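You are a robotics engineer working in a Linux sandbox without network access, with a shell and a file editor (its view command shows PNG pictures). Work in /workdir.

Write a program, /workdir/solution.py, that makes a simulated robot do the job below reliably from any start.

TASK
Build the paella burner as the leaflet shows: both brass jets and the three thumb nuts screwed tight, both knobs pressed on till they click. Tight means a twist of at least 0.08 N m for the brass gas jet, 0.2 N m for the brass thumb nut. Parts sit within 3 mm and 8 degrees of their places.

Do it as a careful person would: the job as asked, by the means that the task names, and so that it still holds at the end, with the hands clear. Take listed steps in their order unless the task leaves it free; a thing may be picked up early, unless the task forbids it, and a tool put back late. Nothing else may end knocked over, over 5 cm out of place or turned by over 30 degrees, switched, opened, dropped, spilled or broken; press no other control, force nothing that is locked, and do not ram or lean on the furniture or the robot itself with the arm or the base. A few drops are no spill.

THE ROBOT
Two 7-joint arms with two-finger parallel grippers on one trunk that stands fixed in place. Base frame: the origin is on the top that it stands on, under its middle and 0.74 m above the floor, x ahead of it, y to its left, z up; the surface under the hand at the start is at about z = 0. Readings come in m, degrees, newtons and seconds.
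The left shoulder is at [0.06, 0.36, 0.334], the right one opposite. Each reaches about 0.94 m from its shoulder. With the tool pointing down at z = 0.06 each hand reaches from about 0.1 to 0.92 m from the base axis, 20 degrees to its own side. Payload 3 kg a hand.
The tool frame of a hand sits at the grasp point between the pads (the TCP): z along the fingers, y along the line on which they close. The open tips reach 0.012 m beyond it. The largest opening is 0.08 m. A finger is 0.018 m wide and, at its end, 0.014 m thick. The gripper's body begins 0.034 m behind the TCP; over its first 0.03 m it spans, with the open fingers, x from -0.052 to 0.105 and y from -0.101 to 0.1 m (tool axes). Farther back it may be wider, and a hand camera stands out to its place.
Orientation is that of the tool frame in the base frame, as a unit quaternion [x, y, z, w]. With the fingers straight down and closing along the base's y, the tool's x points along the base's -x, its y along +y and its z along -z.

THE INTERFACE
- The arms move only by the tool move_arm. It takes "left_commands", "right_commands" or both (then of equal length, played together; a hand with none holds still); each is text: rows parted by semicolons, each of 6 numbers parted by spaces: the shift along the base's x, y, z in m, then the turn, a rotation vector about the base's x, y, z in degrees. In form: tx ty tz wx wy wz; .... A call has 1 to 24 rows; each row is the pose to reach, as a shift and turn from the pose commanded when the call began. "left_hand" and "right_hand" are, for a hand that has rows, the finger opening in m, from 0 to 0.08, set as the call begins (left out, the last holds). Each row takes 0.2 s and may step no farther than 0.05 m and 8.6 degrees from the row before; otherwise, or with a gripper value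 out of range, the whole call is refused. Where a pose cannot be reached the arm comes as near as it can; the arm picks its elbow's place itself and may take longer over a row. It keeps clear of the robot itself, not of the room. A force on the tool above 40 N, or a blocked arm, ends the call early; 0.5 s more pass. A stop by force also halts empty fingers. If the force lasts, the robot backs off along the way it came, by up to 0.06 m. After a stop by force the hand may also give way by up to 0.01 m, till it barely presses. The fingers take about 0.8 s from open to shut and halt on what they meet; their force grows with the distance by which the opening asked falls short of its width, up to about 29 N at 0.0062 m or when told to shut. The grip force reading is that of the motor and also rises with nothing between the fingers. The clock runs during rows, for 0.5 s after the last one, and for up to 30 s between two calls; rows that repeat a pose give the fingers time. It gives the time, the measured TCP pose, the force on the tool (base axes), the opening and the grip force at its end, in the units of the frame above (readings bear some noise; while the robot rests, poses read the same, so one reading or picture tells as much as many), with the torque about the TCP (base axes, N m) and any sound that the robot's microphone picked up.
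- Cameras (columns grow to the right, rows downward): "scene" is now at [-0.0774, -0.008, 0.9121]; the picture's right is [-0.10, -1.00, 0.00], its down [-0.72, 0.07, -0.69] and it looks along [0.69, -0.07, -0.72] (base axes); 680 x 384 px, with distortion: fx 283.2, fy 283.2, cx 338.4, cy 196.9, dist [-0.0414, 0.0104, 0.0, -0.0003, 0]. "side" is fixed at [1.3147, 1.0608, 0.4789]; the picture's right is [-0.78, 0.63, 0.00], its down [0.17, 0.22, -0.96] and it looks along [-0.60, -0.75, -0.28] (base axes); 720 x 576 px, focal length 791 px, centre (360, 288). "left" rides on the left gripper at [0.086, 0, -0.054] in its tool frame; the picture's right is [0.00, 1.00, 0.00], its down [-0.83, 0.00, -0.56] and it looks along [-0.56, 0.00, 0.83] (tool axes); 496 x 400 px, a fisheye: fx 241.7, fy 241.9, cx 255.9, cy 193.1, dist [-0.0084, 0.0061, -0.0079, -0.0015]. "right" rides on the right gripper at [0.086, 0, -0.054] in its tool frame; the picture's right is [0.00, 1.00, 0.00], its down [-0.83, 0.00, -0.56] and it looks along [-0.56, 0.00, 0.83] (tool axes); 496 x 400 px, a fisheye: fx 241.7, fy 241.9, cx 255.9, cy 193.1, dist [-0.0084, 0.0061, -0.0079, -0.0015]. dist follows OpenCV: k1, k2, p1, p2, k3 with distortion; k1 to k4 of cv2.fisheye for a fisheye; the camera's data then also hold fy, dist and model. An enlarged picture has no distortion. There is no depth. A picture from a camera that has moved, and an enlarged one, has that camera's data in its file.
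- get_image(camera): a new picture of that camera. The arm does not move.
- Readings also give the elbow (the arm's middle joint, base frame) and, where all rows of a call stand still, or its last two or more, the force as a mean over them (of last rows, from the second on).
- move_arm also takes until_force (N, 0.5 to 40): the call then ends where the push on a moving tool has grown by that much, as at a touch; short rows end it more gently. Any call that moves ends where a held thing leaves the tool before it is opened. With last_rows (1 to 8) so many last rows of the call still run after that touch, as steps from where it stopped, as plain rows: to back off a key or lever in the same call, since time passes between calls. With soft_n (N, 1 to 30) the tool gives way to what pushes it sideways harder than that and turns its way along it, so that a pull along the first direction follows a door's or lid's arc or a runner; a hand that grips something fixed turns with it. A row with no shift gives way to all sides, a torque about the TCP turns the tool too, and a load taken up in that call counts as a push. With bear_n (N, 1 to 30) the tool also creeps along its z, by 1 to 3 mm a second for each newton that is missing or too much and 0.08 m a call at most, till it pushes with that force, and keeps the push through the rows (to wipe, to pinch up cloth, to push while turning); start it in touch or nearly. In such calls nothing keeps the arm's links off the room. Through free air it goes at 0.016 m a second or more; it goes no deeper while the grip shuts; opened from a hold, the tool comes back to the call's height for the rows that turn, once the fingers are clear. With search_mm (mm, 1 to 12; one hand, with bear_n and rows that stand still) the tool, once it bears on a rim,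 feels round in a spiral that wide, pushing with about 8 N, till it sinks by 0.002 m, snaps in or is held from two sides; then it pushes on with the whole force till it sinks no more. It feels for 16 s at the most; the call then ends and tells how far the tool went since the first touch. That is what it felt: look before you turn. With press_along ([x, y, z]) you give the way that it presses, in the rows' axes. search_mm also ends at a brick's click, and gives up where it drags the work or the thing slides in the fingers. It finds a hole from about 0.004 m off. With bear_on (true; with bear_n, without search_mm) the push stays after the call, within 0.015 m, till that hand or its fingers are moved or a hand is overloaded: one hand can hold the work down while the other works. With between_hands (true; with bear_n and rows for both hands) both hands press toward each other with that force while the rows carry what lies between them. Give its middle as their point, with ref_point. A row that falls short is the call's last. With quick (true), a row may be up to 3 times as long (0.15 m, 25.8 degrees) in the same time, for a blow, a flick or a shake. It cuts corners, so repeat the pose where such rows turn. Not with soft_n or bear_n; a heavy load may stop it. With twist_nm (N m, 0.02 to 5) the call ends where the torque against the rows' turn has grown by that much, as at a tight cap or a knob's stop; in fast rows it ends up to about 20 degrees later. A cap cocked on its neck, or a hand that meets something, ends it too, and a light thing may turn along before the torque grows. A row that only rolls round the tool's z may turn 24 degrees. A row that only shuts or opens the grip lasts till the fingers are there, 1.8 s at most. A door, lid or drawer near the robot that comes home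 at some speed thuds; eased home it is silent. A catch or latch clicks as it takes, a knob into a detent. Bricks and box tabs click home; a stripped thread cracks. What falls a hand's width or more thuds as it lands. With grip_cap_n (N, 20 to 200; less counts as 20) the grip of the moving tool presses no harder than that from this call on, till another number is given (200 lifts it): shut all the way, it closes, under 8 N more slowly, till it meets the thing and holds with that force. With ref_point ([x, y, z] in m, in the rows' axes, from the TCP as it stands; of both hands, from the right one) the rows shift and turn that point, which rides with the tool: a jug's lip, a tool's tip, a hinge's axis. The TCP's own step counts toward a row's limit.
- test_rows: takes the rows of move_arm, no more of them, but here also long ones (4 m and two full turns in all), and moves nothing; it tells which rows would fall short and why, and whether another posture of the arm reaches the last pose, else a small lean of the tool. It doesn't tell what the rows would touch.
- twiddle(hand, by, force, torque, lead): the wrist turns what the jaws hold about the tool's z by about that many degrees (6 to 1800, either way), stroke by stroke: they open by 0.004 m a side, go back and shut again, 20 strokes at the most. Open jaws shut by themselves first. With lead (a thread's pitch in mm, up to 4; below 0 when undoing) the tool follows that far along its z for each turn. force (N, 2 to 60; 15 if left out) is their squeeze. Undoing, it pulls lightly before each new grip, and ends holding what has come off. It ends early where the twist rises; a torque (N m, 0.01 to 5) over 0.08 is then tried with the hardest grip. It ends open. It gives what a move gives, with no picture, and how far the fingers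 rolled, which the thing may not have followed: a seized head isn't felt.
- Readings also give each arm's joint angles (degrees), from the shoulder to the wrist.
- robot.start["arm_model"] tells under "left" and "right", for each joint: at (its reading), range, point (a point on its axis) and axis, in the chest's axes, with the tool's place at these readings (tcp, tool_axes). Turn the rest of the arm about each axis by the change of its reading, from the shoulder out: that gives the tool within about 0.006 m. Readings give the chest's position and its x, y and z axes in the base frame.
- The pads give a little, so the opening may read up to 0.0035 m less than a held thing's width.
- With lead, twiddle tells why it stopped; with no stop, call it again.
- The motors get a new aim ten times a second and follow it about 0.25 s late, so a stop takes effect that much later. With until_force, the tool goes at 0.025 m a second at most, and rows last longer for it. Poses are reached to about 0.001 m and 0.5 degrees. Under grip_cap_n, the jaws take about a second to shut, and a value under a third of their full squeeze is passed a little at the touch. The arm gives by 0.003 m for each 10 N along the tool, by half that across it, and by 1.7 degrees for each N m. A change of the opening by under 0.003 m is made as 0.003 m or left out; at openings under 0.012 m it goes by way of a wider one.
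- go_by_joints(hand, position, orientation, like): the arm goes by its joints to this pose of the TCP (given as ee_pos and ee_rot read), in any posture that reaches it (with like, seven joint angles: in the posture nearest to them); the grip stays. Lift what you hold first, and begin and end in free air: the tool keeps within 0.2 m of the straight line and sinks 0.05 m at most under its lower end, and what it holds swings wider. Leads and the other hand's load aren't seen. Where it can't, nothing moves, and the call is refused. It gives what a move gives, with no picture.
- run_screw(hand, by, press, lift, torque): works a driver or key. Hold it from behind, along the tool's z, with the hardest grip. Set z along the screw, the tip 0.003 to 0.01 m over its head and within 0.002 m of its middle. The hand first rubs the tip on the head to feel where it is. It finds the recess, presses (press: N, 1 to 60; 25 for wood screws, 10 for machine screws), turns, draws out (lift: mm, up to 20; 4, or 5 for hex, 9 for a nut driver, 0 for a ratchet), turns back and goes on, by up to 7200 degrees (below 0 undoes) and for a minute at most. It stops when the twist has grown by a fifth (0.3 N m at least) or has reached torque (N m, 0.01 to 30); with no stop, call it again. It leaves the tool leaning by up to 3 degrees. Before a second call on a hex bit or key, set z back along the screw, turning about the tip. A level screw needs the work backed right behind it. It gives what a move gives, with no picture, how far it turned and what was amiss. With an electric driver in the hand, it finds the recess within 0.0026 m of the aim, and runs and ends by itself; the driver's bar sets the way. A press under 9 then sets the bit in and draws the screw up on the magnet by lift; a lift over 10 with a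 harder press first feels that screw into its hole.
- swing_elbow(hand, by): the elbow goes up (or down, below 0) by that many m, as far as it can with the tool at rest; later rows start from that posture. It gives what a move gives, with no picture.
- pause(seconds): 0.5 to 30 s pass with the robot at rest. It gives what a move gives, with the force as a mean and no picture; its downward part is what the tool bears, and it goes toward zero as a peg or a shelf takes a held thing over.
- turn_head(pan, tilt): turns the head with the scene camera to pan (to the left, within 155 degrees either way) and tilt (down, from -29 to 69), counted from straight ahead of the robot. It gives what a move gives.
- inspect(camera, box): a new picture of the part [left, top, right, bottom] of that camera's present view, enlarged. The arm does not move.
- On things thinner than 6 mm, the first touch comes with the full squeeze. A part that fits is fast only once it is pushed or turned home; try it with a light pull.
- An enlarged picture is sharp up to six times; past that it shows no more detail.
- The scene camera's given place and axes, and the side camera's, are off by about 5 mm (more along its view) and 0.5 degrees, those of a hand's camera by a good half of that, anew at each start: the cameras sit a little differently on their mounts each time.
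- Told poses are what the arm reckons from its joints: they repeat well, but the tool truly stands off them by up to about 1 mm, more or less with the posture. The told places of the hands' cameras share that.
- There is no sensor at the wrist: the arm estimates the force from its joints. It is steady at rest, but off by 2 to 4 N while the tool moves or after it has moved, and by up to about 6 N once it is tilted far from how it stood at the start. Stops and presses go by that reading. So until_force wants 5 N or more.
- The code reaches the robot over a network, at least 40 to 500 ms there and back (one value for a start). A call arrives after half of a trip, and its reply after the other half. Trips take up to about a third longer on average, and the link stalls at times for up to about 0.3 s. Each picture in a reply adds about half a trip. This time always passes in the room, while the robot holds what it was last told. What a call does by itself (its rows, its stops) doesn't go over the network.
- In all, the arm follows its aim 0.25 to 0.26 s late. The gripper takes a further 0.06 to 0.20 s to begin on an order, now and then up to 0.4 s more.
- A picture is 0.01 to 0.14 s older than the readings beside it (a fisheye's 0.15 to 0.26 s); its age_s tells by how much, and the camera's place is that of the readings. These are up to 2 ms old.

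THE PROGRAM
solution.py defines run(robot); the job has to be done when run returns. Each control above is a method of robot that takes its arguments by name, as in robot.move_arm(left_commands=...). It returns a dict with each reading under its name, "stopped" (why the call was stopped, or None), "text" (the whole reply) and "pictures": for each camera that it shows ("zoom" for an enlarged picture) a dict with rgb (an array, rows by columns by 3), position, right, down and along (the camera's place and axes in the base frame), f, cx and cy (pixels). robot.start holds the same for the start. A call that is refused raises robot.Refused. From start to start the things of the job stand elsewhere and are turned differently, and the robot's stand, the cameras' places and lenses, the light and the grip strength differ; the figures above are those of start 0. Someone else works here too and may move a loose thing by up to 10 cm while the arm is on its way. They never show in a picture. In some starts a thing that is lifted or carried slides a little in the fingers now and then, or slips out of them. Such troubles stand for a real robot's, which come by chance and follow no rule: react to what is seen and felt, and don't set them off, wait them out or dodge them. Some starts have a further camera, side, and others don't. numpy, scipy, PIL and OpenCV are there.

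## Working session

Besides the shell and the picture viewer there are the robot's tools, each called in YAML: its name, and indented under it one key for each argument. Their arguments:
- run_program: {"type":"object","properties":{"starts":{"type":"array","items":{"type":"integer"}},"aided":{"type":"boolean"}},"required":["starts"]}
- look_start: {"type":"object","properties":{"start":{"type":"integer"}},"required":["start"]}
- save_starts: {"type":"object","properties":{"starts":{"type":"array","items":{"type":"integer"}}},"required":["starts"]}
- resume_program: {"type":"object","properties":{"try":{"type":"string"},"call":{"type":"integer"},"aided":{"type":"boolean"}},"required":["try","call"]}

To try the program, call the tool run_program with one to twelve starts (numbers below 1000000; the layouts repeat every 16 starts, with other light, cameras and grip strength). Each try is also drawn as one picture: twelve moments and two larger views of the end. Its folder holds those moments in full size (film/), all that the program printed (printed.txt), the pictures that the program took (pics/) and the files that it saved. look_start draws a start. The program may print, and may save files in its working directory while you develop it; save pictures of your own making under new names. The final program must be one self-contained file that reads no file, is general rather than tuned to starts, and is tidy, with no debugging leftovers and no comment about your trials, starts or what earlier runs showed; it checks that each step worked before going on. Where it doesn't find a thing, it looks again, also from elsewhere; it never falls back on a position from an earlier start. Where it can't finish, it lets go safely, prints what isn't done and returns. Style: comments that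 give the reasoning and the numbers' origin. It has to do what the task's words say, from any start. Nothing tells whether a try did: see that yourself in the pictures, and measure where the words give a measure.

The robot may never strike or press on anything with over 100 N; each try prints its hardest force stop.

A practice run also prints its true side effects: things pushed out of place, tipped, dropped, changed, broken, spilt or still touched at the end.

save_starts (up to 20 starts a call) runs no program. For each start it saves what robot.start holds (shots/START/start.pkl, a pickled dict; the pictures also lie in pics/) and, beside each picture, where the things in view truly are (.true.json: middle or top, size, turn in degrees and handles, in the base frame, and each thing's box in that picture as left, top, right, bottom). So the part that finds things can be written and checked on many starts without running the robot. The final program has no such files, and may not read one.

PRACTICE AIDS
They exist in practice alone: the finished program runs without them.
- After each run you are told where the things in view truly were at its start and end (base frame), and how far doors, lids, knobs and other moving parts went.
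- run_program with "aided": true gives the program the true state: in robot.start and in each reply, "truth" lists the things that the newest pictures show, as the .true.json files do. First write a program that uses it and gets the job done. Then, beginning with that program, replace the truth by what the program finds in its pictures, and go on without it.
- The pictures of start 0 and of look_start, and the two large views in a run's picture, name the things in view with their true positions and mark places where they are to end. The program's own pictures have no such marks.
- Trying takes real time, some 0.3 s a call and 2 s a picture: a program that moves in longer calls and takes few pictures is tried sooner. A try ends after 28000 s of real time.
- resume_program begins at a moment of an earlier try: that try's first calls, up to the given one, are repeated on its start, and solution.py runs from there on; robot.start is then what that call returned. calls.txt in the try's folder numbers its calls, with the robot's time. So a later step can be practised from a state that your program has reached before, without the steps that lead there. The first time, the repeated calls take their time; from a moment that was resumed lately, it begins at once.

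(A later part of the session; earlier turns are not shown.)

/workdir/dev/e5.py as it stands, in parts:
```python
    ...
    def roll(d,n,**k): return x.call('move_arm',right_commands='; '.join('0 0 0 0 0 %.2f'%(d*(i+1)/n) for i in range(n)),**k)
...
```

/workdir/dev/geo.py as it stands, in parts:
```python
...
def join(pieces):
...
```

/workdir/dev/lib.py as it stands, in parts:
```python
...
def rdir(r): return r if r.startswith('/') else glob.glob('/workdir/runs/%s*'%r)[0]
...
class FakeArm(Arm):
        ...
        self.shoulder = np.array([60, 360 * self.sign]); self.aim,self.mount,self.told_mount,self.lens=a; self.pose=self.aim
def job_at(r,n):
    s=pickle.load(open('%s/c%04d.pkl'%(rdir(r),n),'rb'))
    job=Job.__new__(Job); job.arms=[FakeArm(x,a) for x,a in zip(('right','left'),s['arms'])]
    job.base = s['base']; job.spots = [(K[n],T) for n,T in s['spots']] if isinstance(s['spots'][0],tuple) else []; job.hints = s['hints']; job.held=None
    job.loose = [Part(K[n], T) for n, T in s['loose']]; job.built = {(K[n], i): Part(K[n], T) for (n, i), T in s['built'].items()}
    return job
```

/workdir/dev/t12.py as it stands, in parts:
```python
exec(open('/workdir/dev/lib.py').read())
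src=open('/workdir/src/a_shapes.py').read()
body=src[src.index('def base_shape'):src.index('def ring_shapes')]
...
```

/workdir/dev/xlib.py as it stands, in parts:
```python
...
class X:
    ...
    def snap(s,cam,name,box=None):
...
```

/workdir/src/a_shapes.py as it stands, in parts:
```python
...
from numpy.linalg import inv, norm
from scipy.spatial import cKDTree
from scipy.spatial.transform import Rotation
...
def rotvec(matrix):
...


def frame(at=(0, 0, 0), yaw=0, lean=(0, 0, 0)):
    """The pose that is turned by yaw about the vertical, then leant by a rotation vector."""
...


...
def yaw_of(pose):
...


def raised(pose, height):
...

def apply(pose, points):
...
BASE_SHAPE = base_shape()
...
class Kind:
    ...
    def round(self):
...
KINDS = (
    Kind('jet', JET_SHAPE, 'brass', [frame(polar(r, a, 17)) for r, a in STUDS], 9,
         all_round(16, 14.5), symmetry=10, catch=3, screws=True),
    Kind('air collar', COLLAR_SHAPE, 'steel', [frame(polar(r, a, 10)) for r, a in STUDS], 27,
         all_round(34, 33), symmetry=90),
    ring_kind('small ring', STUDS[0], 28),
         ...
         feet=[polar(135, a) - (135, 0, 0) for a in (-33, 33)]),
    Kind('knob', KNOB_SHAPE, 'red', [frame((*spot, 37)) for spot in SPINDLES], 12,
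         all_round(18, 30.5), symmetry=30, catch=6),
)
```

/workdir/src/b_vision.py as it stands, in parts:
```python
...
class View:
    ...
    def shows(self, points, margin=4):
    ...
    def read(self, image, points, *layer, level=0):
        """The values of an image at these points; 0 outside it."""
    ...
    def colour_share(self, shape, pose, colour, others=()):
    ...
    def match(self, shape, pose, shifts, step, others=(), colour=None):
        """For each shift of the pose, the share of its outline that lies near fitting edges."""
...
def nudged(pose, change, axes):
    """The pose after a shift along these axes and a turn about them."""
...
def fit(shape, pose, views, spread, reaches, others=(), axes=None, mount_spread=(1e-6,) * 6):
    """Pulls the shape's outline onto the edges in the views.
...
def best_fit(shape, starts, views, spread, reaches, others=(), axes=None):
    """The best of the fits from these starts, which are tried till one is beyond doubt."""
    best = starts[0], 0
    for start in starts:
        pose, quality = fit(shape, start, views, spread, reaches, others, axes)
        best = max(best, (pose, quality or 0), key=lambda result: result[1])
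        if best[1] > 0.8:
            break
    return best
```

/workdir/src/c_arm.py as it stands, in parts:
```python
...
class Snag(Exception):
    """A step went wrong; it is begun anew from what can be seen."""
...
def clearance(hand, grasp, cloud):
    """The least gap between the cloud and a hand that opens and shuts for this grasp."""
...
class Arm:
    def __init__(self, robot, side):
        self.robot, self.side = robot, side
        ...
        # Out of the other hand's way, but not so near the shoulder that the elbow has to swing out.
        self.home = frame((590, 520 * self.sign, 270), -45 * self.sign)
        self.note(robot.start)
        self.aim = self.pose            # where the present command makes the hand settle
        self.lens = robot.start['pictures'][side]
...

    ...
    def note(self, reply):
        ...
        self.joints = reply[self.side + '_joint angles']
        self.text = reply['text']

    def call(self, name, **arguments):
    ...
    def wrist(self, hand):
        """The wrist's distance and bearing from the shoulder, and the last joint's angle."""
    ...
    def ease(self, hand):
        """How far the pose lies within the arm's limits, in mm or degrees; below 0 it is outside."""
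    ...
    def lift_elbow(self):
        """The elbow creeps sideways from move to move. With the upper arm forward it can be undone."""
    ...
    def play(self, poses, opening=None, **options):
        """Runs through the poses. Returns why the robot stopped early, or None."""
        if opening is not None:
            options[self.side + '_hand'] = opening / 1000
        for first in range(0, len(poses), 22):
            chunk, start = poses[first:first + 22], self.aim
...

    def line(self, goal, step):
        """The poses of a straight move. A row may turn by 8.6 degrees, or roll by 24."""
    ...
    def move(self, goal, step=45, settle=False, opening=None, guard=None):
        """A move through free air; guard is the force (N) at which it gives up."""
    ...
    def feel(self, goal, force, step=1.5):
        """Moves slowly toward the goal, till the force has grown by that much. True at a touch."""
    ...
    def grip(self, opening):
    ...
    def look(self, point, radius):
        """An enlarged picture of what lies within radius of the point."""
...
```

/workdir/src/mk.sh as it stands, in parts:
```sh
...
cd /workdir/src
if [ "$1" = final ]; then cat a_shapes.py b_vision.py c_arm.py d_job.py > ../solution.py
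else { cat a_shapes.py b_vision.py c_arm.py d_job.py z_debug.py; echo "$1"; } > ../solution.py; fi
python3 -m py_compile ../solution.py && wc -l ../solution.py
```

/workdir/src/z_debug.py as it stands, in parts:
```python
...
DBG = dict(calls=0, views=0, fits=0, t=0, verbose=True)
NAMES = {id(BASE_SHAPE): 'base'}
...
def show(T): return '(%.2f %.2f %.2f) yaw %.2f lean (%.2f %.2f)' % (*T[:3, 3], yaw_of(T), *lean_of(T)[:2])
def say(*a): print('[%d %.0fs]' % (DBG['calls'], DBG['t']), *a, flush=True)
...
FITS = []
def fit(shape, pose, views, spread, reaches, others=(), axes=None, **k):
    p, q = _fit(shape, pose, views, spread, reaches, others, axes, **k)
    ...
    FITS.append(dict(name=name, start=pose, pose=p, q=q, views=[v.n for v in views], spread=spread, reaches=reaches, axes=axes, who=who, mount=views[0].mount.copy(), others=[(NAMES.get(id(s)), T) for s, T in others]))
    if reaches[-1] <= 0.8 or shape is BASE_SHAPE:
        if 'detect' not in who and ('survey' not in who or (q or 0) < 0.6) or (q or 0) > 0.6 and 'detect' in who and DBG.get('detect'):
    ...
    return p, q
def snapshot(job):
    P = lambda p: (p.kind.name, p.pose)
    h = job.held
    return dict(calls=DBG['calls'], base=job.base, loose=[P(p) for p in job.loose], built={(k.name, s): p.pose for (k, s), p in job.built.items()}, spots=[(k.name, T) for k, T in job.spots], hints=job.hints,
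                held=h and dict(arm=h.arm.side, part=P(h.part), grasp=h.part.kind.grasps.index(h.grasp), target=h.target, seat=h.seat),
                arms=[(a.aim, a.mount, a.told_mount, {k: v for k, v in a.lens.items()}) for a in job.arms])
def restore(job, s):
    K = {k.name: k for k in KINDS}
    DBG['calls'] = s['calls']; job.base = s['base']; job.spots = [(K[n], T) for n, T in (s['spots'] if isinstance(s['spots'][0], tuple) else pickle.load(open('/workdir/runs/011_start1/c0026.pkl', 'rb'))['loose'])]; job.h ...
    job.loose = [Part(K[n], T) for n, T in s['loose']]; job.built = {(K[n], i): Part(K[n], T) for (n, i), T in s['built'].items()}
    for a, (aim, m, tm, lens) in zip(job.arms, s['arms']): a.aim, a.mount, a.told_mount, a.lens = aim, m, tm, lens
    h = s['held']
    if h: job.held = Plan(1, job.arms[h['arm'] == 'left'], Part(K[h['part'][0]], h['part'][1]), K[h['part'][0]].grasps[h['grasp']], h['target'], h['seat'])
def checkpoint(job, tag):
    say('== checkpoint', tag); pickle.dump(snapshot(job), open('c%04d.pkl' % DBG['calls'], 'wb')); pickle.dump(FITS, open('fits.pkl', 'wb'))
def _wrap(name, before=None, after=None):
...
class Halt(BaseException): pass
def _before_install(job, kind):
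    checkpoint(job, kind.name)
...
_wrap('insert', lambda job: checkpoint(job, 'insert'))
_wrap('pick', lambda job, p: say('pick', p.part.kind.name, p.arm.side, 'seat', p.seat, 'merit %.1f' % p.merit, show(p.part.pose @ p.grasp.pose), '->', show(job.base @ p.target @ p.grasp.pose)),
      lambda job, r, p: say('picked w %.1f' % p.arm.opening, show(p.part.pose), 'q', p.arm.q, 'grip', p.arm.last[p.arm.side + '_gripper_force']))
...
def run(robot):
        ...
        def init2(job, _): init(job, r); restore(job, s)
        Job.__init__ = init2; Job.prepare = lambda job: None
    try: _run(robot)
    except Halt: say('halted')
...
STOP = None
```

View /workdir/dev/m.png

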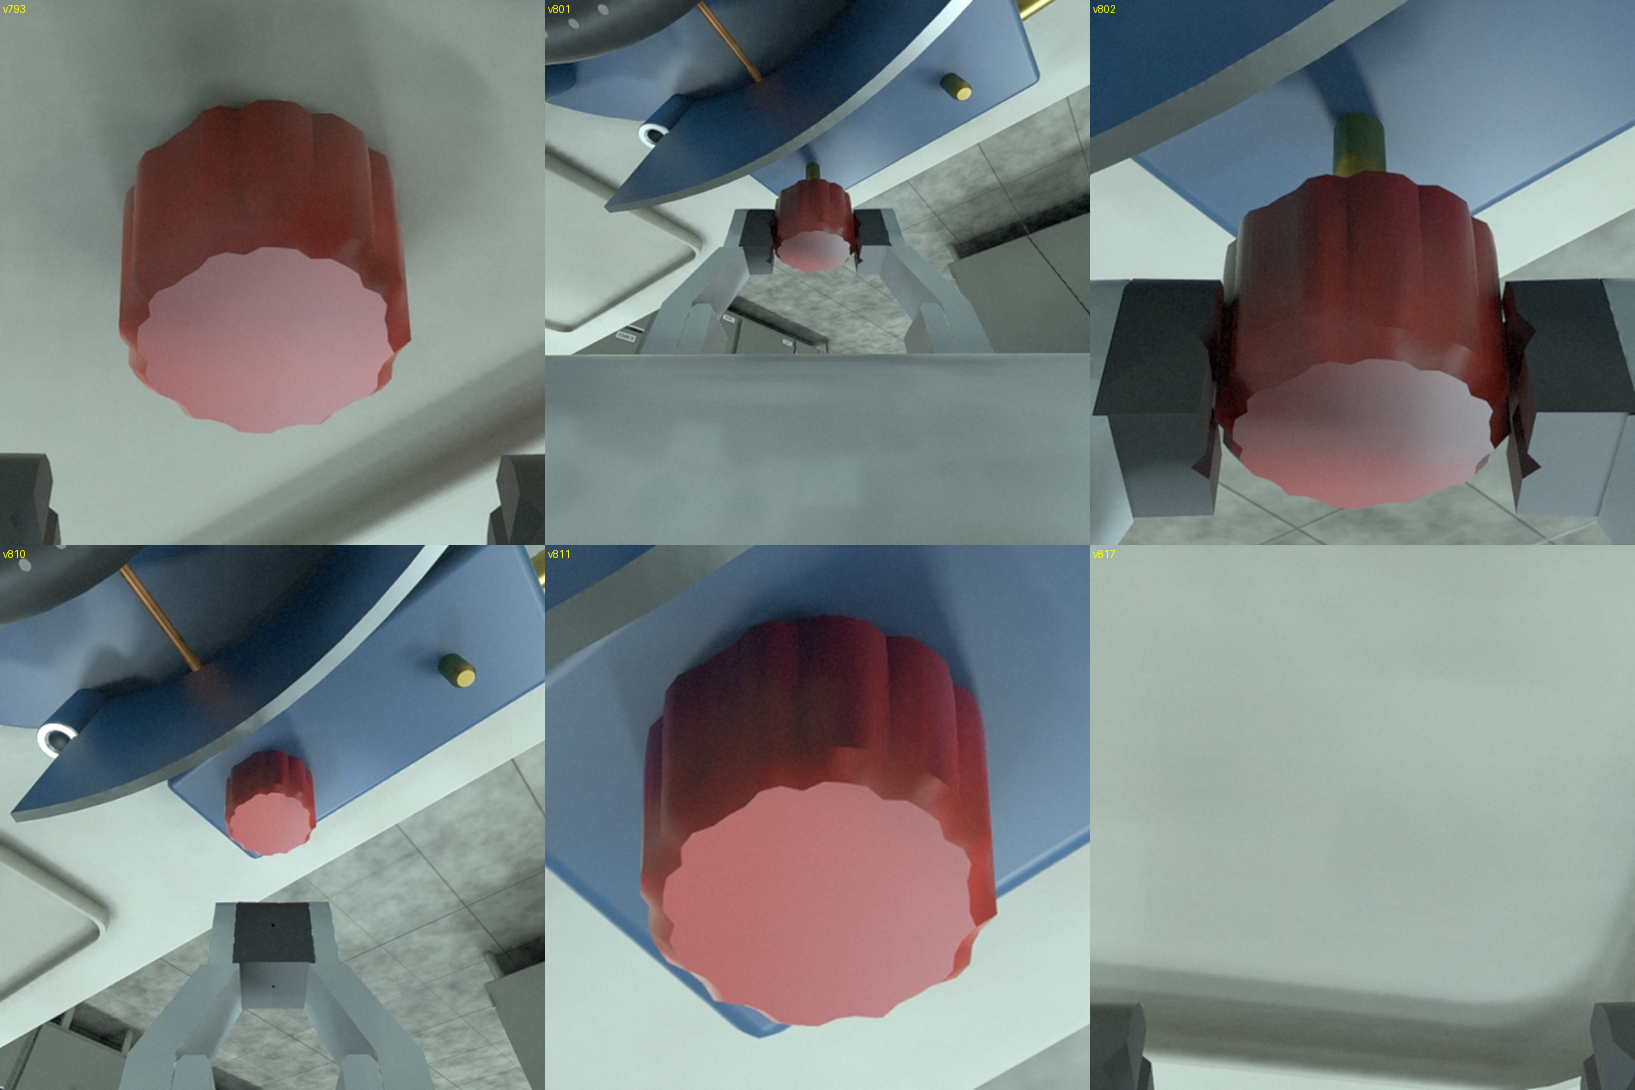

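View /workdir/runs/024_start1/film.png

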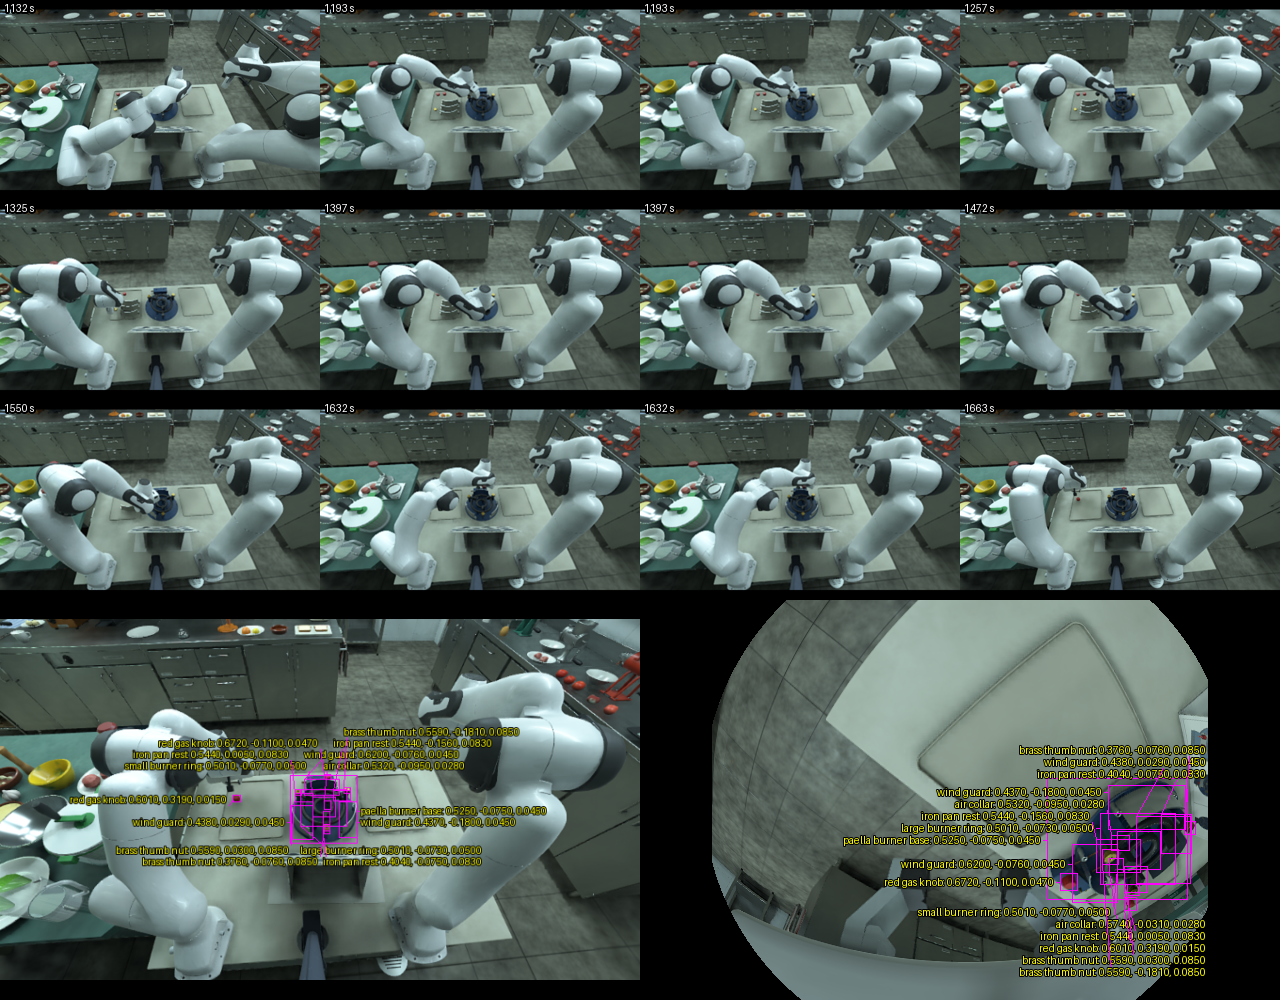

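```bash
cd /workdir/src; cp -r /workdir/src /workdir/src_v1; python3 - <<'E'
def sub(f,a,b,n=1):
    s=open(f).read(); assert s.count(a)>=1,(f,a); open(f,'w').write(s.replace(a,b))
sub('a_shapes.py',"frame((*spot, 37)) for","frame((*spot, 36.4)) for")
sub('a_shapes.py',"symmetry=30, catch=6","symmetry=10, catch=1.5")
sub('a_shapes.py',"import cKDTree","import ConvexHull, cKDTree")
sub('c_arm.py',"frame((590, 520 * self.sign, 270)","frame((620, 520 * self.sign, 260)")
sub('c_arm.py',"""        self.text = reply['text']
""","""        self.heard += ''.join(line for line in reply['text'].splitlines() if line.startswith('heard'))
""")
sub('c_arm.py',"""        self.note(robot.start)
""","""        self.heard, self.shut, self.calibrated = '', False, False
        self.note(robot.start)
""")
sub('c_arm.py',"""            options[self.side + '_hand'] = opening / 1000
""","""            options[self.side + '_hand'], self.shut = opening / 1000, opening == 0
""")
E
cat > d_job.py <<'E'


# -------------------------------------------------------------------------------------- the job

TALLEST = 101       # the top of a mounted pan rest
TRAY = 4            # the height of a tray's floor
HOVER = 35          # from this far above its grasp the hand sees a part well and touches nothing
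# The share of an outline that lies on edges is 0.7 or more for a thing in plain view, and up to
# 0.55 for a look-alike. Where the thing is known to be, less will do.
SURE, GOOD = 0.62, 0.42
# Views down on these spots cover the table between the leaflet and the front edge.
STATIONS = [(x, y) for y in (0, -200, 200, -420, 420) for x in (450, 630)]
# The leaflet stands on an easel whose foot ends before x = 335 and which leans back by 30 degrees.
EASEL = np.array([(335 - 0.58 * z, y, z) for z in range(0, 270, 10) for y in range(-450, 400, 10)])


@dataclass(eq=False)
class Part:
    kind: Kind
    pose: np.ndarray            # on the table; in the hand's or the base's frame if held or built
    view: View = None           # the last view from above that showed it
    quality: float = 1

    @property
    def middle(self):
        return apply(self.pose, self.kind.shape.middle)

    @property
    def cloud(self):
        return apply(self.pose, self.kind.shape.cloud)


@dataclass
class Plan:
    merit: float
    arm: Arm
    part: Part
    grasp: Grasp
    target: np.ndarray          # in the base's frame
    seat: int = None            # None where the part is only set down on the way
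    fastened: bool = False
    doubted: bool = False       # a look for it on its seat has failed once

    @property
    def gripped(self):
        """Whether the shut fingers stand as far apart as they should; the pads give by 3.5 mm."""
        return max(self.grasp.width - 4, 0.5) < self.arm.opening < self.grasp.width + 2.5


def best_of(plans):
    return max(filter(None, plans), key=lambda plan: plan.merit, default=None)


def misfit(kind, pose, goal):
    """How far the feet and the top are from where they belong."""
    points = np.array([*kind.feet, (0, 0, 2 * kind.shape.middle[2])])
    return norm(apply(pose, points) - apply(goal, points), axis=1).max()


class Job:
    def __init__(self, robot):
        self.arms = [Arm(robot, 'right'), Arm(robot, 'left')]
        self.base = None
        self.loose, self.built = [], {}         # built is keyed by (kind, seat)
        self.held = None                        # the plan under way, once its part is in the hand
        self.placed = None                      # the same, once the part was left on its seat
        self.hints = []                         # where parts went missing
        self.trays = []                         # outlines of floor that is known to be flat
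        self.snags = 0                          # since the last part went in

    # ------------------------------------------------------------------------- what is where

    def bodies(self, but=None):
        """(shape, pose) of everything that stands on the table."""
        poses = [(part, self.base @ part.pose) for part in self.built.values()]
        poses += [(part, part.pose) for part in self.loose]
        return [(BASE_SHAPE, self.base)] + [(part.kind.rough or part.kind.shape, pose)
                                            for part, pose in poses if part is not but]

    def cloud(self, near, radius, but=None):
        points = np.concatenate([EASEL] + [apply(pose, shape.cloud)
                                           for shape, pose in self.bodies(but)])
        return points[norm(points[:, :2] - near[:2], axis=1) < radius]

    def open_seats(self, kind):
        return [seat for seat in range(len(kind.seats)) if (kind, seat) not in self.built]

    def missing(self, kind):
        return len(self.open_seats(kind)) - sum(part.kind is kind for part in self.loose)

    @property
    def due(self):
        """The kinds that are still to go in."""
        return [kind for kind in KINDS if self.open_seats(kind)]

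    def holds(self, arm):
        return self.held is not None and self.held.arm is arm

    def nearer_arm(self, spot):
        return min(self.arms, key=lambda arm: norm(arm.shoulder - spot[:2]))

    # ------------------------------------------------------------------------- getting about

    def rise(self, arm):
        """Lifts the hand straight up till it and its load are above everything; gives that height."""
        hang = max(12, -self.held.part.cloud[:, 2].min()) if self.holds(arm) else 12
        height = TALLEST + 17 + hang
        if arm.aim[2, 3] < height - 2:
            arm.move(raised(arm.aim, height - arm.aim[2, 3]), step=25)
        return height

    def park(self, arm):
        if norm((arm.aim - arm.home)[:3, 3]) > 10:
            self.rise(arm)
            arm.move(arm.home)

    def travel(self, arm, goal, opening=None):
        """Up, across and down to the goal, with the other hand out of the way."""
        self.park(self.arms[arm is self.arms[0]])
        drop = 0
        if norm((goal - arm.aim)[:2, 3]) > 5 or abs(arm.swing(arm.aim, goal)) > 5:
            drop = self.rise(arm) - goal[2, 3]
            arm.lift_elbow()
        if drop > 2:
            arm.move(raised(goal, drop), opening=opening)
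        if arm.aim[2, 3] > goal[2, 3] < TALLEST + 30:
            arm.move(goal, step=5, settle=True, opening=None if drop > 2 else opening, guard=12)
        else:
            arm.move(goal, settle=True, opening=opening)

    def overlook(self, arm, spot, height, radius, aside=45):
        """A view from above; aside turns the hand from the middle of its last joint's range."""
        out = np.array(spot[:2]) - arm.shoulder
        at = arm.shoulder + out * min(1, 740 / norm(out))
        yaw = np.degrees(np.arctan2(out[1], out[0])) + arm.sign * (aside - 45)
        self.travel(arm, frame((*at, height), yaw), opening=80)
        return arm.look(np.array((*spot[:2], 15)), radius)

    # ------------------------------------------------------------------------ finding things

    @staticmethod
    def candidates(view, shape, colour, stances, spot, radius, step):
        """The poses around the spot that match the view best, each with a place of its own."""
        shifts = np.mgrid[-radius:radius:step, -radius:radius:step, :1].reshape(3, -1).T
        found = []
        for stance in stances:
            pose = frame((*spot[:2], 0)) @ stance
            scores = view.match(shape, pose, shifts, step, colour=colour)
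            for _ in range(6):
                best = scores.argmax()
                found.append((scores[best], frame(shifts[best]) @ pose))
                scores[norm(shifts - shifts[best], axis=1) < 12] = 0
        chosen = []
        for score, pose in sorted(found, key=lambda item: -item[0]):
            if score > 0.35 and len(chosen) < 10 and not any(
                    norm((pose - other)[:3, 3]) < 8 and norm(rotvec(pose @ inv(other))) < 20
                    for other in chosen):
                chosen.append(pose)
        return chosen

    def find_base(self):
        """Looks where the base was last, or in the middle of the table, and then all over."""
        stances = [frame(yaw=yaw) for yaw in range(0, 360, 5)]
        for spot in [(520, 0) if self.base is None else self.base[:2, 3]] + STATIONS:
            arm = min(self.arms, key=lambda arm: (self.holds(arm), norm(arm.shoulder - spot)))
            view = self.overlook(arm, spot, 320, 260)
            starts = [] if self.base is None else [frame((*self.base[:2, 3], 0), yaw_of(self.base))]
            for pose in starts + self.candidates(view, BASE_SHAPE, 'blue', stances, spot, 150, 5)[:3]:
                load = [(part.kind.shape, pose @ part.pose) for part in self.built.values()]
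                pose, quality = fit(BASE_SHAPE, pose, [view], (5, 5, 3, 0.5, 0.5, 3), (8, 5, 3, 2, 1), load)
                if (quality or 0) > SURE:
                    self.base = frame((*pose[:2, 3], 0), yaw_of(pose))
                    return
        raise Snag('the base was not found')

    def calibrate(self, arm):
        """Finds how the camera really sits on the hand, from views of the base all round."""
        views = [self.overlook(arm, self.base[:2, 3], height, radius, aside)
                 for height, radius, aside in ((250, 190, 105), (140, 130, 35), (250, 190, -35),
                                               (140, 130, -105))]
        base, quality = fit(BASE_SHAPE, self.base, views, (5, 5, 0.01, 0.01, 0.01, 2),
                            (8, 5, 3, 2, 1.2, 0.8, 0.8), mount_spread=(3, 3, 3, 0.5, 0.5, 0.5))
        if (quality or 0) < SURE:
            arm.mount[:] = arm.told_mount
            raise Snag(f'the {arm.side} camera could not be calibrated')
        self.base, arm.calibrated = base, True

    def measure_loose(self, kind, pose, views, reach, but=None):
        """Fits a part that stands by itself; None if too little shows, False if it is not there."""
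        others = self.bodies(but)
        spread = np.array((3, 3, 2, 0.5, 0.5, 1e-6 if kind.round else 3))
        pose, quality = fit(kind.rough or kind.shape, pose, views, spread, (reach, reach * 0.6), others)
        if quality is not None:
            pose, quality = fit(kind.shape, pose, views, spread, (1.5, 1, 0.7), others)
        if quality is None:
            return None
        colour = views[-1].colour_share(kind.shape, pose, kind.colour, others)
        return Part(kind, pose, views[-1], quality) if quality > GOOD and colour > 0.4 else False

    def vacant(self, shape, pose):
        """Whether the shape stands clear of all that is known."""
        known = cKDTree(self.cloud(pose[:3, 3], 250))
        return (known.query(apply(pose, shape.cloud))[0] < 2.5).mean() < 0.1

    def detect(self, kind, view, spot, radius):
        """Adds the parts of this kind that the view shows and that are not yet known."""
        shape = kind.rough or kind.shape
        step = 5 if kind.shape.radius > 60 else 10
        yaws = [0] if kind.round or kind.key else range(0, 360, step)
        stances = [frame((0, 0, TRAY), yaw_of(self.base) + yaw) for yaw in yaws]
        found = []
        for pose in self.candidates(view, shape, kind.colour, stances, spot, radius, 2.5):
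            if not self.vacant(shape, pose):
                continue
            if kind.key:
                pose = fit(shape, pose, [view], (3, 3, 2, 0.5, 0.5, 1e-6), (4, 2), self.bodies())[0]
                pose = max((pose @ frame(yaw=yaw) for yaw in range(0, 360, 3)), key=lambda p: view.match(
                    kind.key, p, np.zeros((1, 3)), 1.5, [(shape, p)])[0])
            found.append(self.measure_loose(kind, pose, [view], 3))
        for part in sorted(filter(None, found), key=lambda part: -part.quality):
            if part.quality > SURE and self.missing(kind) and self.vacant(shape, part.pose):
                self.loose.append(part)

    def forget(self, part):
        self.loose.remove(part)
        self.hints.append(part.middle[:2])

    def survey(self, arm, spot, height, radius, aside=45):
        """Looks down on the spot: checks the known parts there, and seeks the missing ones."""
        view = self.overlook(arm, spot, height, radius, aside)
        for part in list(self.loose):
            if view.shows(part.middle, margin=20):
                seen = self.measure_loose(part.kind, part.pose, [view], 3, but=part)
                if seen:
                    part.pose, part.view = seen.pose, view
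                elif seen is False:
                    self.forget(part)
        # Large parts first: they hide and mimic the small ones.
        for kind in sorted(KINDS, key=lambda kind: -kind.shape.radius):
            if self.missing(kind):
                self.detect(kind, view, spot, radius * 1.2)

    def find_parts(self):
        """Looks where parts went missing, then all over the table, and again from the other side."""
        for spots in (self.hints[::-1], STATIONS):
            for aside in (45, -90):
                for spot in spots:
                    if any(map(self.missing, KINDS)):
                        self.survey(self.nearer_arm(spot), spot, 220, 150, aside)
        if not any(map(self.missing, KINDS)):
            self.hints = []
        if not self.trays:
            # A tray is convex, so it is flat all over the hull of the parts that lie on it.
            sides = [[part.cloud[:, :2] for part in self.loose
                      if sign * apply(inv(self.base), part.middle)[1] > 0] for sign in (-1, 1)]
            self.trays = [ConvexHull(np.concatenate(side)) for side in sides if side]

    # ------------------------------------------------------------------------------ planning

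    def rate(self, arm, part, pose):
        """For each grasp on the part at this pose, the hand's least margin to things and limits."""
        kind = part.kind
        watch = apply(pose, kind.shape.middle)
        cloud = self.cloud(watch, 130 + kind.shape.radius, part)
        merits = []
        for grasp in kind.grasps:
            hand = pose @ grasp.pose
            merit = min(arm.ease(hand), 7)
            if merit > 0:
                merit = min(merit, clearance(hand, grasp, cloud) - 1)
            if merit > 0:
                # It counts for half where something tall stands between the camera and the part.
                eye = (raised(hand, HOVER) @ arm.mount)[:3, 3]
                way = (watch - eye) / norm(watch - eye)
                ahead = cloud[(cloud - watch) @ way < -20]
                blind = norm(np.cross(ahead - eye, way), axis=1).min(initial=99) < 8
                merit *= (1 - abs(arm.wrist(hand)[2]) / 2000) / (2 if blind else 1)
            merits.append(merit)
        return np.array(merits)

    def pair(self, arm, part, goal, seat=None):
        """The best way for the arm to take the part to the goal, a pose on the table."""
        kind = part.kind
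        if self.held:
            taking = np.array([7.0 * (self.holds(arm) and grasp is self.held.grasp)
                               for grasp in kind.grasps])
        else:
            taking = self.rate(arm, part, part.pose)
        if seat is not None:
            taking *= [grasp.firm for grasp in kind.grasps]
        if taking.max() <= 0:
            return None
        placing = self.rate(arm, part, goal)
        if kind.screws and seat is not None:
            # The hand needs room to turn it by 60 degrees from there.
            placing = np.min([np.roll(placing, k) for k in range(7)], axis=0)
        i, j = np.indices((len(taking), len(placing)))
        same = 10 * (i - j) % kind.symmetry == 0 if kind.round else i == j
        least = np.minimum(taking[i], placing[j])
        merits = same * (least > 0) * (least + (taking[i] + placing[j]) / 20)
        if not kind.round:
            merits *= 1 - i // 2 / 20           # the first pair of grasps is the best balanced
        i, j = np.unravel_index(merits.argmax(), merits.shape)
        if merits[i, j] <= 0:
            return None
        target = inv(self.base) @ goal @ kind.grasps[j].pose @ inv(kind.grasps[i].pose)
        # All else being equal, the hand on the part's own side does it.
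        return Plan(merits[i, j] * (1.15 if arm is self.nearer_arm(part.middle) else 1), arm, part,
                    kind.grasps[i], target, seat)

    def direct_plan(self, parts):
        """The best way to bring one of these parts to the first seat that any of them can reach."""
        kind = parts[0].kind
        for seat in self.open_seats(kind):
            plan = best_of(self.pair(arm, part, self.base @ kind.seats[seat], seat)
                           for part in parts for arm in self.arms)
            if plan:
                return plan
        return None

    def berths(self, part):
        """Free poses for the part, spread over the trays, the roomiest first."""
        kind, found, chosen = part.kind, [], []
        around = cKDTree(self.cloud(self.base[:2, 3], 900, part)[:, :2])
        for tray in self.trays:
            (x0, y0), (x1, y1) = tray.min_bound, tray.max_bound
            grid = np.mgrid[x0:x1:10, y0:y1:10].reshape(2, -1).T
            for yaw in range(0, 360, 360 if kind.round else 45):
                pose = frame(yaw=yaw_of(self.base) + yaw) @ frame(kind.shape.middle * (-1, -1, 0))
                points = apply(pose, kind.shape.cloud)[:, :2]
                points = points[np.unique(np.round(points / 6), axis=0, return_index=True)[1]]
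                normals, offsets = tray.equations[:, :2], tray.equations[:, 2]
                # The hull ends at the parts, some way inside the rim: 6 mm more is still flat.
                spots = grid[(grid @ normals.T + (points @ normals.T).max(0) + offsets).max(1) < 6]
                rooms = around.query(spots[:, None] + points)[0].min(1)
                found += [(room, yaw, spot, pose) for room, spot in zip(rooms, spots) if room > 8]
        for _, yaw, spot, pose in sorted(found, key=lambda berth: -berth[0]):
            if all(yaw != other or norm(spot - there) > 60 for other, there in chosen):
                chosen.append((yaw, spot))
                yield frame((*spot, TRAY)) @ pose

    def shift_plan(self, part, suits=lambda goal: True):
        """A good way to set the part down at a berth that suits."""
        best = None
        for goal in self.berths(part):
            plan = best_of(self.pair(arm, part, goal) for arm in self.arms)
            worth = plan and suits(goal)
            if worth:
                plan.merit = min(plan.merit, 7 if worth is True else worth.merit)
                best = best_of((best, plan))
                if best.merit > 3:
                    break
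        return best

    def plan(self, kind):
        parts = [part for part in self.loose if part.kind is kind]
        if not parts:
            raise Snag(f'no {kind.name} was found')
        plan = self.direct_plan(parts)
        # Where no hand can do it in one go, the part is first set down at a better spot.
        for part in parts:
            plan = plan or self.shift_plan(part, functools.partial(self.onward_plan, part))
        # Where no hand can take it at all, what stands nearest to the palm's place is moved away.
        palm = raised(parts[0].pose, 45)[:3, 3]
        gaps = {other: norm(other.cloud - palm, axis=1).min() for other in self.loose}
        for other in sorted(gaps, key=gaps.get):
            if other is not parts[0] and gaps[other] < 70:
                plan = plan or self.shift_plan(other, lambda goal: norm((goal[:3, 3] - palm)[:2]) > 120)
        if not plan:
            raise Snag(f'no hand can get a {kind.name} to its place')
        return plan

    def onward_plan(self, part, pose):
        start, part.pose = part.pose, pose
        plan = self.direct_plan([part])
        part.pose = start
        return plan

    # ------------------------------------------------------------------------------ handling

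    def fetch(self, kind):
        self.find_parts()
        plan = self.plan(kind)
        # Somebody may have moved things since they were last seen.
        self.survey(plan.arm, plan.part.middle, 190, 125)
        self.find_parts()
        self.pick(self.plan(kind))

    def pick(self, plan):
        arm, part, kind = plan.arm, plan.part, plan.part.kind
        self.travel(arm, raised(part.pose @ plan.grasp.pose, HOVER), opening=plan.grasp.wide)
        # Together with the view from above, this one gives the height too.
        views = [part.view] if part.view and part.view.mount is arm.mount else []
        views.append(arm.look(part.middle, kind.shape.radius + 10))
        seen = self.measure_loose(kind, part.pose, views[-1:], 3, but=part)
        seen = seen and self.measure_loose(kind, seen.pose, views, 2, but=part)
        if not seen:
            self.forget(part)
            raise Snag(f'the {kind.name} is no longer where it was seen')
        part.pose = seen.pose
        hand = part.pose @ plan.grasp.pose
        arm.move(raised(hand, 25), step=5, guard=12)
        arm.move(hand, step=4, settle=True, guard=10)
        arm.grip(0)
        if not plan.gripped:
            raise Snag(f'the fingers closed to {arm.opening:.1f} mm on the {kind.name}')
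        self.loose.remove(part)
        part.pose = inv(arm.pose) @ part.pose
        part.pose[1, 3] -= (part.pose @ plan.grasp.pose)[1, 3]     # the pads have centred it
        self.held, arm.heard = plan, ''
        arm.move(raised(arm.aim, 15), step=5)

    def set_down(self):
        plan = self.held
        arm, part = plan.arm, plan.part
        down = self.base @ plan.target @ inv(part.pose)
        self.travel(arm, raised(down, 25))
        arm.feel(raised(down, -10), 6, step=2.5)
        arm.grip(plan.grasp.wide)
        part.pose, part.view = self.base @ plan.target, None
        self.loose.append(part)
        self.held = None

    @staticmethod
    def look_at_seat(arm, kind, goal, lift):
        """A wide and a close view of a part that hangs lift above its goal."""
        middle = apply(raised(goal, lift / 2), kind.shape.middle)
        feet = apply(raised(goal, lift / 2 + 8), np.array(kind.feet))
        local = apply(inv(arm.pose @ arm.mount), feet)
        foot = feet[np.argmax(local[:, 2] / norm(local, axis=1))]
        return [arm.look(middle, max(80, kind.shape.radius + 15)), arm.look(foot, 24 + lift / 3)]

    def measure_base(self, views, load):
        others = self.bodies()[1:] + [load]
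        base, quality = fit(BASE_SHAPE, frame((*self.base[:2, 3], 0), yaw_of(self.base)), views,
                            (3, 3, 1, 0.1, 0.1, 1), (5, 3, 1.8, 1, 0.7), others)
        if (quality or 0) < GOOD:
            raise Snag('the base is not where it was')
        self.base = base

    def measure_held(self, views):
        part, hand = self.held.part, views[0].hand
        kind = part.kind
        # It lies flat against the pads, but may have slid down or swung about the line between them.
        starts = [nudged(hand @ part.pose, (0, 0, -slide, 0, swing, 0), hand)
                  for swing in (0, 5, -5, 10, -10) for slide in (0, 3, 6, 9)]
        spread = (0.7, 0.5, 2, 2, 3, 1e-6 if kind.round else 2)
        pose, quality = best_fit(kind.shape, starts, views, spread, (2.5, 1.5, 1, 0.7, 0.6), axes=hand)
        if quality < SURE:
            raise Snag(f'the {kind.name} is not seen in the hand')
        part.pose = inv(hand) @ pose

    def line_up(self):
        """Brings the held part right over its seat. Gives the hand's pose with the part seated."""
        plan = self.held
        arm, part, kind = plan.arm, plan.part, plan.part.kind
        lift = kind.entry + 10
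        self.travel(arm, raised(self.base @ plan.target @ inv(part.pose), lift))
        for _ in range(4):
            if not plan.gripped:
                raise Snag(f'the {kind.name} has left its place between the fingers')
            views = self.look_at_seat(arm, kind, self.base @ plan.target, lift)
            self.measure_held(views)
            self.measure_base(views, (kind.shape, views[0].hand @ part.pose))
            goal = self.base @ plan.target
            seated = goal @ inv(part.pose) @ inv(views[0].hand) @ arm.pose
            if misfit(kind, views[0].hand @ part.pose, raised(goal, lift)) < 4:
                return seated
            arm.move(raised(seated, lift), step=5, settle=True, guard=12)
        raise Snag(f'the {kind.name} does not stay still over its seat')

    def insert(self):
        """Lowers the held part onto its seat, and lets go."""
        plan = self.held
        arm, kind = plan.arm, plan.part.kind
        seated = self.line_up()
        arm.move(raised(seated, kind.entry + 3), step=3, settle=True, guard=8)
        arm.feel(raised(seated, -1.5), 6)
        if (arm.pose - seated)[2, 3] > kind.catch + 2 and plan.gripped:
            # It stands on the rim of its hole or on the tip of its pin.
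            arm.play([arm.aim] * 2, bear_n=8, search_mm=3)
            arm.aim = arm.pose
        gap = (arm.pose - seated)[2, 3]
        print('gap', gap, (arm.pose - seated)[:2, 3])
        if gap > kind.catch + 2:
            raise Snag(f'the {kind.name} stopped {gap:.1f} mm above its seat')
        arm.grip(plan.grasp.wide)
        self.held, self.placed = None, plan

    def secure(self):
        """Looks at the part that was left on its seat, and fastens it or counts it as built."""
        plan = self.placed
        arm, part, kind = plan.arm, plan.part, plan.part.kind
        hand = self.base @ plan.target @ plan.grasp.pose
        self.travel(arm, raised(hand, HOVER + 20 * plan.doubted), opening=plan.grasp.wide)
        views = self.look_at_seat(arm, kind, self.base @ plan.target, 0)
        self.measure_base(views, (kind.shape, self.base @ plan.target))
        goal = self.base @ plan.target
        heights = [0 if plan.fastened else kind.catch, 0, kind.entry / 2, kind.entry]
        pose, quality = best_fit(kind.shape, [raised(goal, height) for height in heights], views,
                                 (1, 1, 3, 2, 2, 1e-6 if kind.round else 2), (3, 2, 1.2, 0.8, 0.6),
                                 self.bodies())
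        gap = np.clip((pose - goal)[2, 3], 0, kind.catch)
        print('check', kind.name, 'gap %.1f misfit %.1f q %.2f' % ((pose - goal)[2, 3], misfit(kind, pose, raised(goal, gap)), quality))
        if quality < GOOD or misfit(kind, pose, raised(goal, gap)) > 2.8:
            if plan.doubted:
                part.pose, part.view, self.placed = pose, None, None
                self.loose.append(part)
            plan.doubted = True
            raise Snag(f'the {kind.name} is not seen in its place')
        if not kind.catch or plan.fastened and gap < 1.5:
            self.built[kind, plan.seat] = Part(kind, plan.target)
            self.placed, self.snags = None, 0
        else:
            self.snags += plan.fastened
            (self.screw if kind.screws else self.press)(plan, gap)
            plan.fastened = True

    def screw(self, plan, gap):
        """Turns a part down its thread, in strokes as long as the room around it allows."""
        arm, kind = plan.arm, plan.part.kind
        seated = self.base @ plan.target @ plan.grasp.pose
        middle = seated[:3, 3]
        cloud = self.cloud(middle, 150)

        def free(yaw):
            hand = frame(middle, yaw)
            return arm.ease(hand) > 0 and clearance(hand, plan.grasp, cloud) > 1.5

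        # The plan left room for 60 degrees. Over 170, a turn could be taken the wrong way round.
        first = yaw_of(seated)
        last = first - 50
        while first - last < 230 and free(last - 5) and free(last - 10):
            last -= 5
        while first - last < 230 and free(first + 5) and free(first + 10):
            first += 5
        print('sector', first, last)
        arm.move(raised(seated, gap), step=4, guard=10)
        lead = (first - last) / 360                 # a stroke's way down a thread of 1 mm pitch
        # The wrist's estimate of the twist drifts by 0.1 N m, too much to go by. But the rim has
        # corners, and these spread the jaws only if the part stands fast against the hardest grip.
        # One more stroke then passes the peak, of about 0.2 N m on a jet and 0.4 N m on a nut:
        # twice what the task asks.
        fast = False
        for height in np.arange(gap, -3, -lead):
            start = middle + (0, 0, max(height, 0))
            arm.move(frame(start, first))
            arm.grip(0)
            if not plan.gripped:
                raise Snag(f'the {kind.name} has come off its thread')
            widths = [arm.opening]
            for share in [1] if fast or height > 0 else np.arange(1, 10) / 9:
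                arm.move(frame(start - (0, 0, share * (lead + 0.3)), first + share * (last - first)))
                widths.append(arm.opening)
            arm.grip(plan.grasp.wide)
            if height < 1: print('stroke %.1f' % height, np.array(widths))
            if fast:
                arm.move(seated)
                return
            fast = height <= 0 and (widths - np.minimum.accumulate(widths)).max() > 0.25
        raise Snag(f'the {kind.name} does not get tight')

    def press(self, plan, gap):
        """Presses a knob home with the shut fingertips, harder each time till it is heard to snap."""
        arm = plan.arm
        top = apply(self.base @ plan.target, 2 * plan.part.kind.shape.middle)
        hand = frame(top + (0, 0, 12), yaw_of(arm.aim))
        arm.grip(0)
        for force in (20, 30, 39):
            arm.move(raised(hand, gap + 4), step=5)
            # The arm gives by 3 mm for each 10 N.
            arm.feel(raised(hand, -4 - 0.3 * force), force, step=1)
            if 'snap' in arm.heard or 'click' in arm.heard:
                break
        arm.move(raised(hand, 15), step=5)

    # ------------------------------------------------------------------------- step by step

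    def advance(self):
        """Takes the next step, whichever that is."""
        blind = [arm for arm in self.arms if not arm.calibrated]
        if self.base is None:
            self.find_base()
        elif blind:
            self.calibrate(blind[0])
            # The trays lie to either side of the base.
            self.survey(blind[0], self.base[:2, 3] + (25, 310 * blind[0].sign), 290, 190)
        elif self.placed:
            self.secure()
        elif not self.held:
            self.fetch(self.due[0])
        elif self.held.seat is None:
            self.set_down()
        else:
            self.insert()

    def draw_back(self):
        """After a snag: sees what the hands still hold, and takes them up out of the work."""
        plan = self.held
        if plan and plan.arm.opening < 0.5:
            self.held = None
            self.hints.append(plan.arm.pose[:2, 3])
            hand = self.base @ plan.target @ plan.grasp.pose
            if plan.seat is not None and norm((plan.arm.pose - hand)[:2, 3]) < 8:
                self.placed = plan              # it may have dropped right onto its seat
        for arm in self.arms:
            if arm.shut and not self.holds(arm):
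                arm.grip(min(arm.opening + 8, 80))
            self.rise(arm)

    def recover(self):
        self.draw_back()
        if self.held or self.placed or self.snags > 1 or not self.trays:
            self.find_base()
        plan = self.held
        if plan:
            # It gets two more tries in this grasp, and is then put down and taken afresh.
            again = plan.seat is not None and plan.gripped and self.snags % 3
            self.held = again and self.direct_plan([plan.part]) or self.shift_plan(plan.part) or plan

    def build(self):
        # A part takes three to six steps; the limit ends a round of steps that leads nowhere.
        troubled = False
        for _ in range(250):
            if not self.due or self.snags > 8:
                break
            try:
                self.recover() if troubled else self.advance()
                troubled = False
            except Snag as snag:
                print(f'Trying again: {snag}.')
                troubled = True
                self.snags += 1

    def finish(self):
        """Puts down what is still held, takes the hands clear and tells what is left undone."""
        try:
            self.draw_back()
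            if self.held:
                self.held = self.shift_plan(self.held.part) or self.held
                self.set_down()
            for arm in self.arms:
                self.park(arm)
        except Snag as snag:
            print(f'The hands are not clear: {snag}.')
        undone = [f'{len(self.open_seats(kind))} x {kind.name}' for kind in self.due]
        print('Not done: ' + ', '.join(undone) if undone else 'The burner is built.')


def run(robot):
    job = Job(robot)
    job.build()
    job.finish()
E
python3 - <<'E'
def sub(f,a,b,n=1):
    s=open(f).read(); assert s.count(a)>=1,(f,a); open(f,'w').write(s.replace(a,b))
sub('d_job.py',"        # The plan left room for 60 degrees. Over 170, a turn could be taken the wrong way round.\n","        # The plan has left room for 60 degrees.\n")
sub('b_vision.py',"""    \"\"\"The best of the fits from these starts, which are tried till one is beyond doubt.\"\"\"
""","""    \"\"\"The best of the fits from these starts, which are tried till one is beyond doubt.\"\"\"
""")
s=open('z_debug.py').read()
a=s.index('def snapshot(job):'); b=s.index('def checkpoint')
s=s[:a]+'''def snapshot(job):
    P = lambda p: (p.kind.name, p.pose)
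    L = lambda h: h and dict(arm=h.arm.side, part=P(h.part), grasp=h.part.kind.grasps.index(h.grasp), target=h.target, seat=h.seat, fastened=h.fastened)
    return dict(calls=DBG['calls'], base=job.base, loose=[P(p) for p in job.loose], built={(k.name, s): p.pose for (k, s), p in job.built.items()}, trays=[t.points[t.vertices] for t in job.trays], hints=job.hints,
                held=L(job.held), placed=L(job.placed), snags=job.snags, flags=[(a.shut, a.calibrated) for a in job.arms],
                arms=[(a.aim, a.mount, a.told_mount, {k: v for k, v in a.lens.items()}) for a in job.arms])
def restore(job, s):
    K = {k.name: k for k in KINDS}
    DBG['calls'] = s['calls']; job.base = s['base']; job.hints = s['hints']; job.trays = [ConvexHull(p) for p in s.get('trays', [])]; job.snags = s.get('snags', 0)
    job.loose = [Part(K[n], T) for n, T in s['loose']]; job.built = {(K[n], i): Part(K[n], T) for (n, i), T in s['built'].items()}
    for a, (aim, m, tm, lens), f in zip(job.arms, s['arms'], s.get('flags', [(False, True)] * 2)): a.aim, a.mount, a.told_mount, a.lens = aim, m, tm, lens; a.shut, a.calibrated = f
    L = lambda h: h and Plan(1, job.arms[h['arm'] == 'left'], Part(K[h['part'][0]], h['part'][1]), K[h['part'][0]].grasps[h['grasp']], h['target'], h['seat'], h.get('fastened', False))
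    job.held, job.placed = L(s['held']), L(s.get('placed'))
'''+s[b:]
a=s.index('def _before_install'); b=s.index("_wrap('pick'")
s=s[:a]+'''def _before_step(job):
    tag = 'secure' if job.placed else 'held' if job.held else 'fetch ' + job.due[0].name
    checkpoint(job, tag)
    if STOP and STOP(job): raise Halt()
_wrap('advance', _before_step)
_wrap('recover', lambda job: checkpoint(job, 'RECOVER'))
'''+s[b:]
s=s.replace("; Job.prepare = lambda job: None","")
s=s.replace("        Job.__init__ = init2\n","        Job.__init__ = init2\n")
s=s.replace("def fit(shape, pose, views, spread, reaches, others=(), axes=None, **k):","QUIET = []\ndef fit(shape, pose, views, spread, reaches, others=(), axes=None, **k):")
s=s.replace("    if reaches[-1] <= 0.8 or shape is BASE_SHAPE:","    if (reaches[-1] <= 0.8 or shape is BASE_SHAPE) and sys._getframe(1).f_code.co_name != 'best_fit':")
s=s.replace("def snapshot(job):","""_best = best_fit
def best_fit(shape, starts, views, spread, reaches, others=(), axes=None):
    n = len(FITS); p, q = _best(shape, starts, views, spread, reaches, others, axes)
    i = max(range(n, len(FITS)), key=lambda i: FITS[i]['q'] or 0)
    say('  fit#%d' % i, '(%d of %d)' % (i - n, len(FITS) - n), sys._getframe(1).f_code.co_name, NAMES.get(id(shape)), [v.n for v in views], show(p if axes is None else inv(axes) @ p), 'q', round(q, 2))
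    return p, q
def snapshot(job):""")
open('z_debug.py','w').write(s)
s=open('../dev/lib.py').read()
a=s.index('def job_at')
s=s[:a]+'''def job_at(r,n):
    s=pickle.load(open('%s/c%04d.pkl'%(rdir(r),n),'rb'))
    job=Job.__new__(Job); job.arms=[FakeArm(x,a) for x,a in zip(('right','left'),s['arms'])]
    job.base = s['base']; job.trays=[ConvexHull(p) for p in s.get('trays',[])]; job.hints = s['hints']; job.held=job.placed=None; job.snags=0
    job.loose = [Part(K[n], T) for n, T in s['loose']]; job.built = {(K[n], i): Part(K[n], T) for (n, i), T in s['built'].items()}
    return job
'''
open('../dev/lib.py','w').write(s)
E
cat ../dev/t15.py
```

```text
exec(open('/workdir/dev/lib.py').read())
# dry run of the planner on the saved layouts
ref=job_at('011',26)
def truth(s):
    out={}
    for f in glob.glob('/workdir/shots/%d/pics/*.true.json'%s):
        d=json.load(open(f)); d=d if isinstance(d,list) else d.get('things',d)
        for t in d: out.setdefault(t['name'],[]).append((np.array(t['centre'])*1000,t['yaw']))
    return out
t1=truth(1)
def anchor(t,name,key): return min(t[name],key=key)
for s in map(int,sys.argv[1:]):
    t=truth(s); job=job_at('011',26)
    c,y=t['paella burner base'][0]; job.base=frame((*(c[:2]-polar(27,y-90)[:2]),0),y-90)
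    dr=t['large burner ring'][0][0]-t1['large burner ring'][0][0]
    dl=anchor(t,'wind guard',lambda e:e[0][0])[0]-anchor(t1,'wind guard',lambda e:e[0][0])[0]
    for p in job.loose:
        p.pose=frame((*(dl if p.pose[1,3]>0 else dr)[:2],0))@p.pose
    job.spots=[(p.kind,p.pose) for p in job.loose]
    line=[]; t0=time.time()
    try:
        for kind in KINDS:
            while job.open_seats(kind):
                p=job.plan(kind)
                line.append('%s%s:%s%.1f'%(kind.name.split()[-1][:4],'>' if p.seat is None else p.seat,p.arm.side[0].upper(),p.merit))
                if p.seat is None: p.part.pose=job.base@p.target
                else: job.loose.remove(p.part); job.built[kind,p.seat]=Part(kind,p.target)
    except Snag as e: line.append(str(e))
    print(s,job.base[:2,3].round(),'L',dl[:2].round(),'R',dr[:2].round(),'%.0fs'%(time.time()-t0),'\n   ',' '.join(line),flush=True)
```

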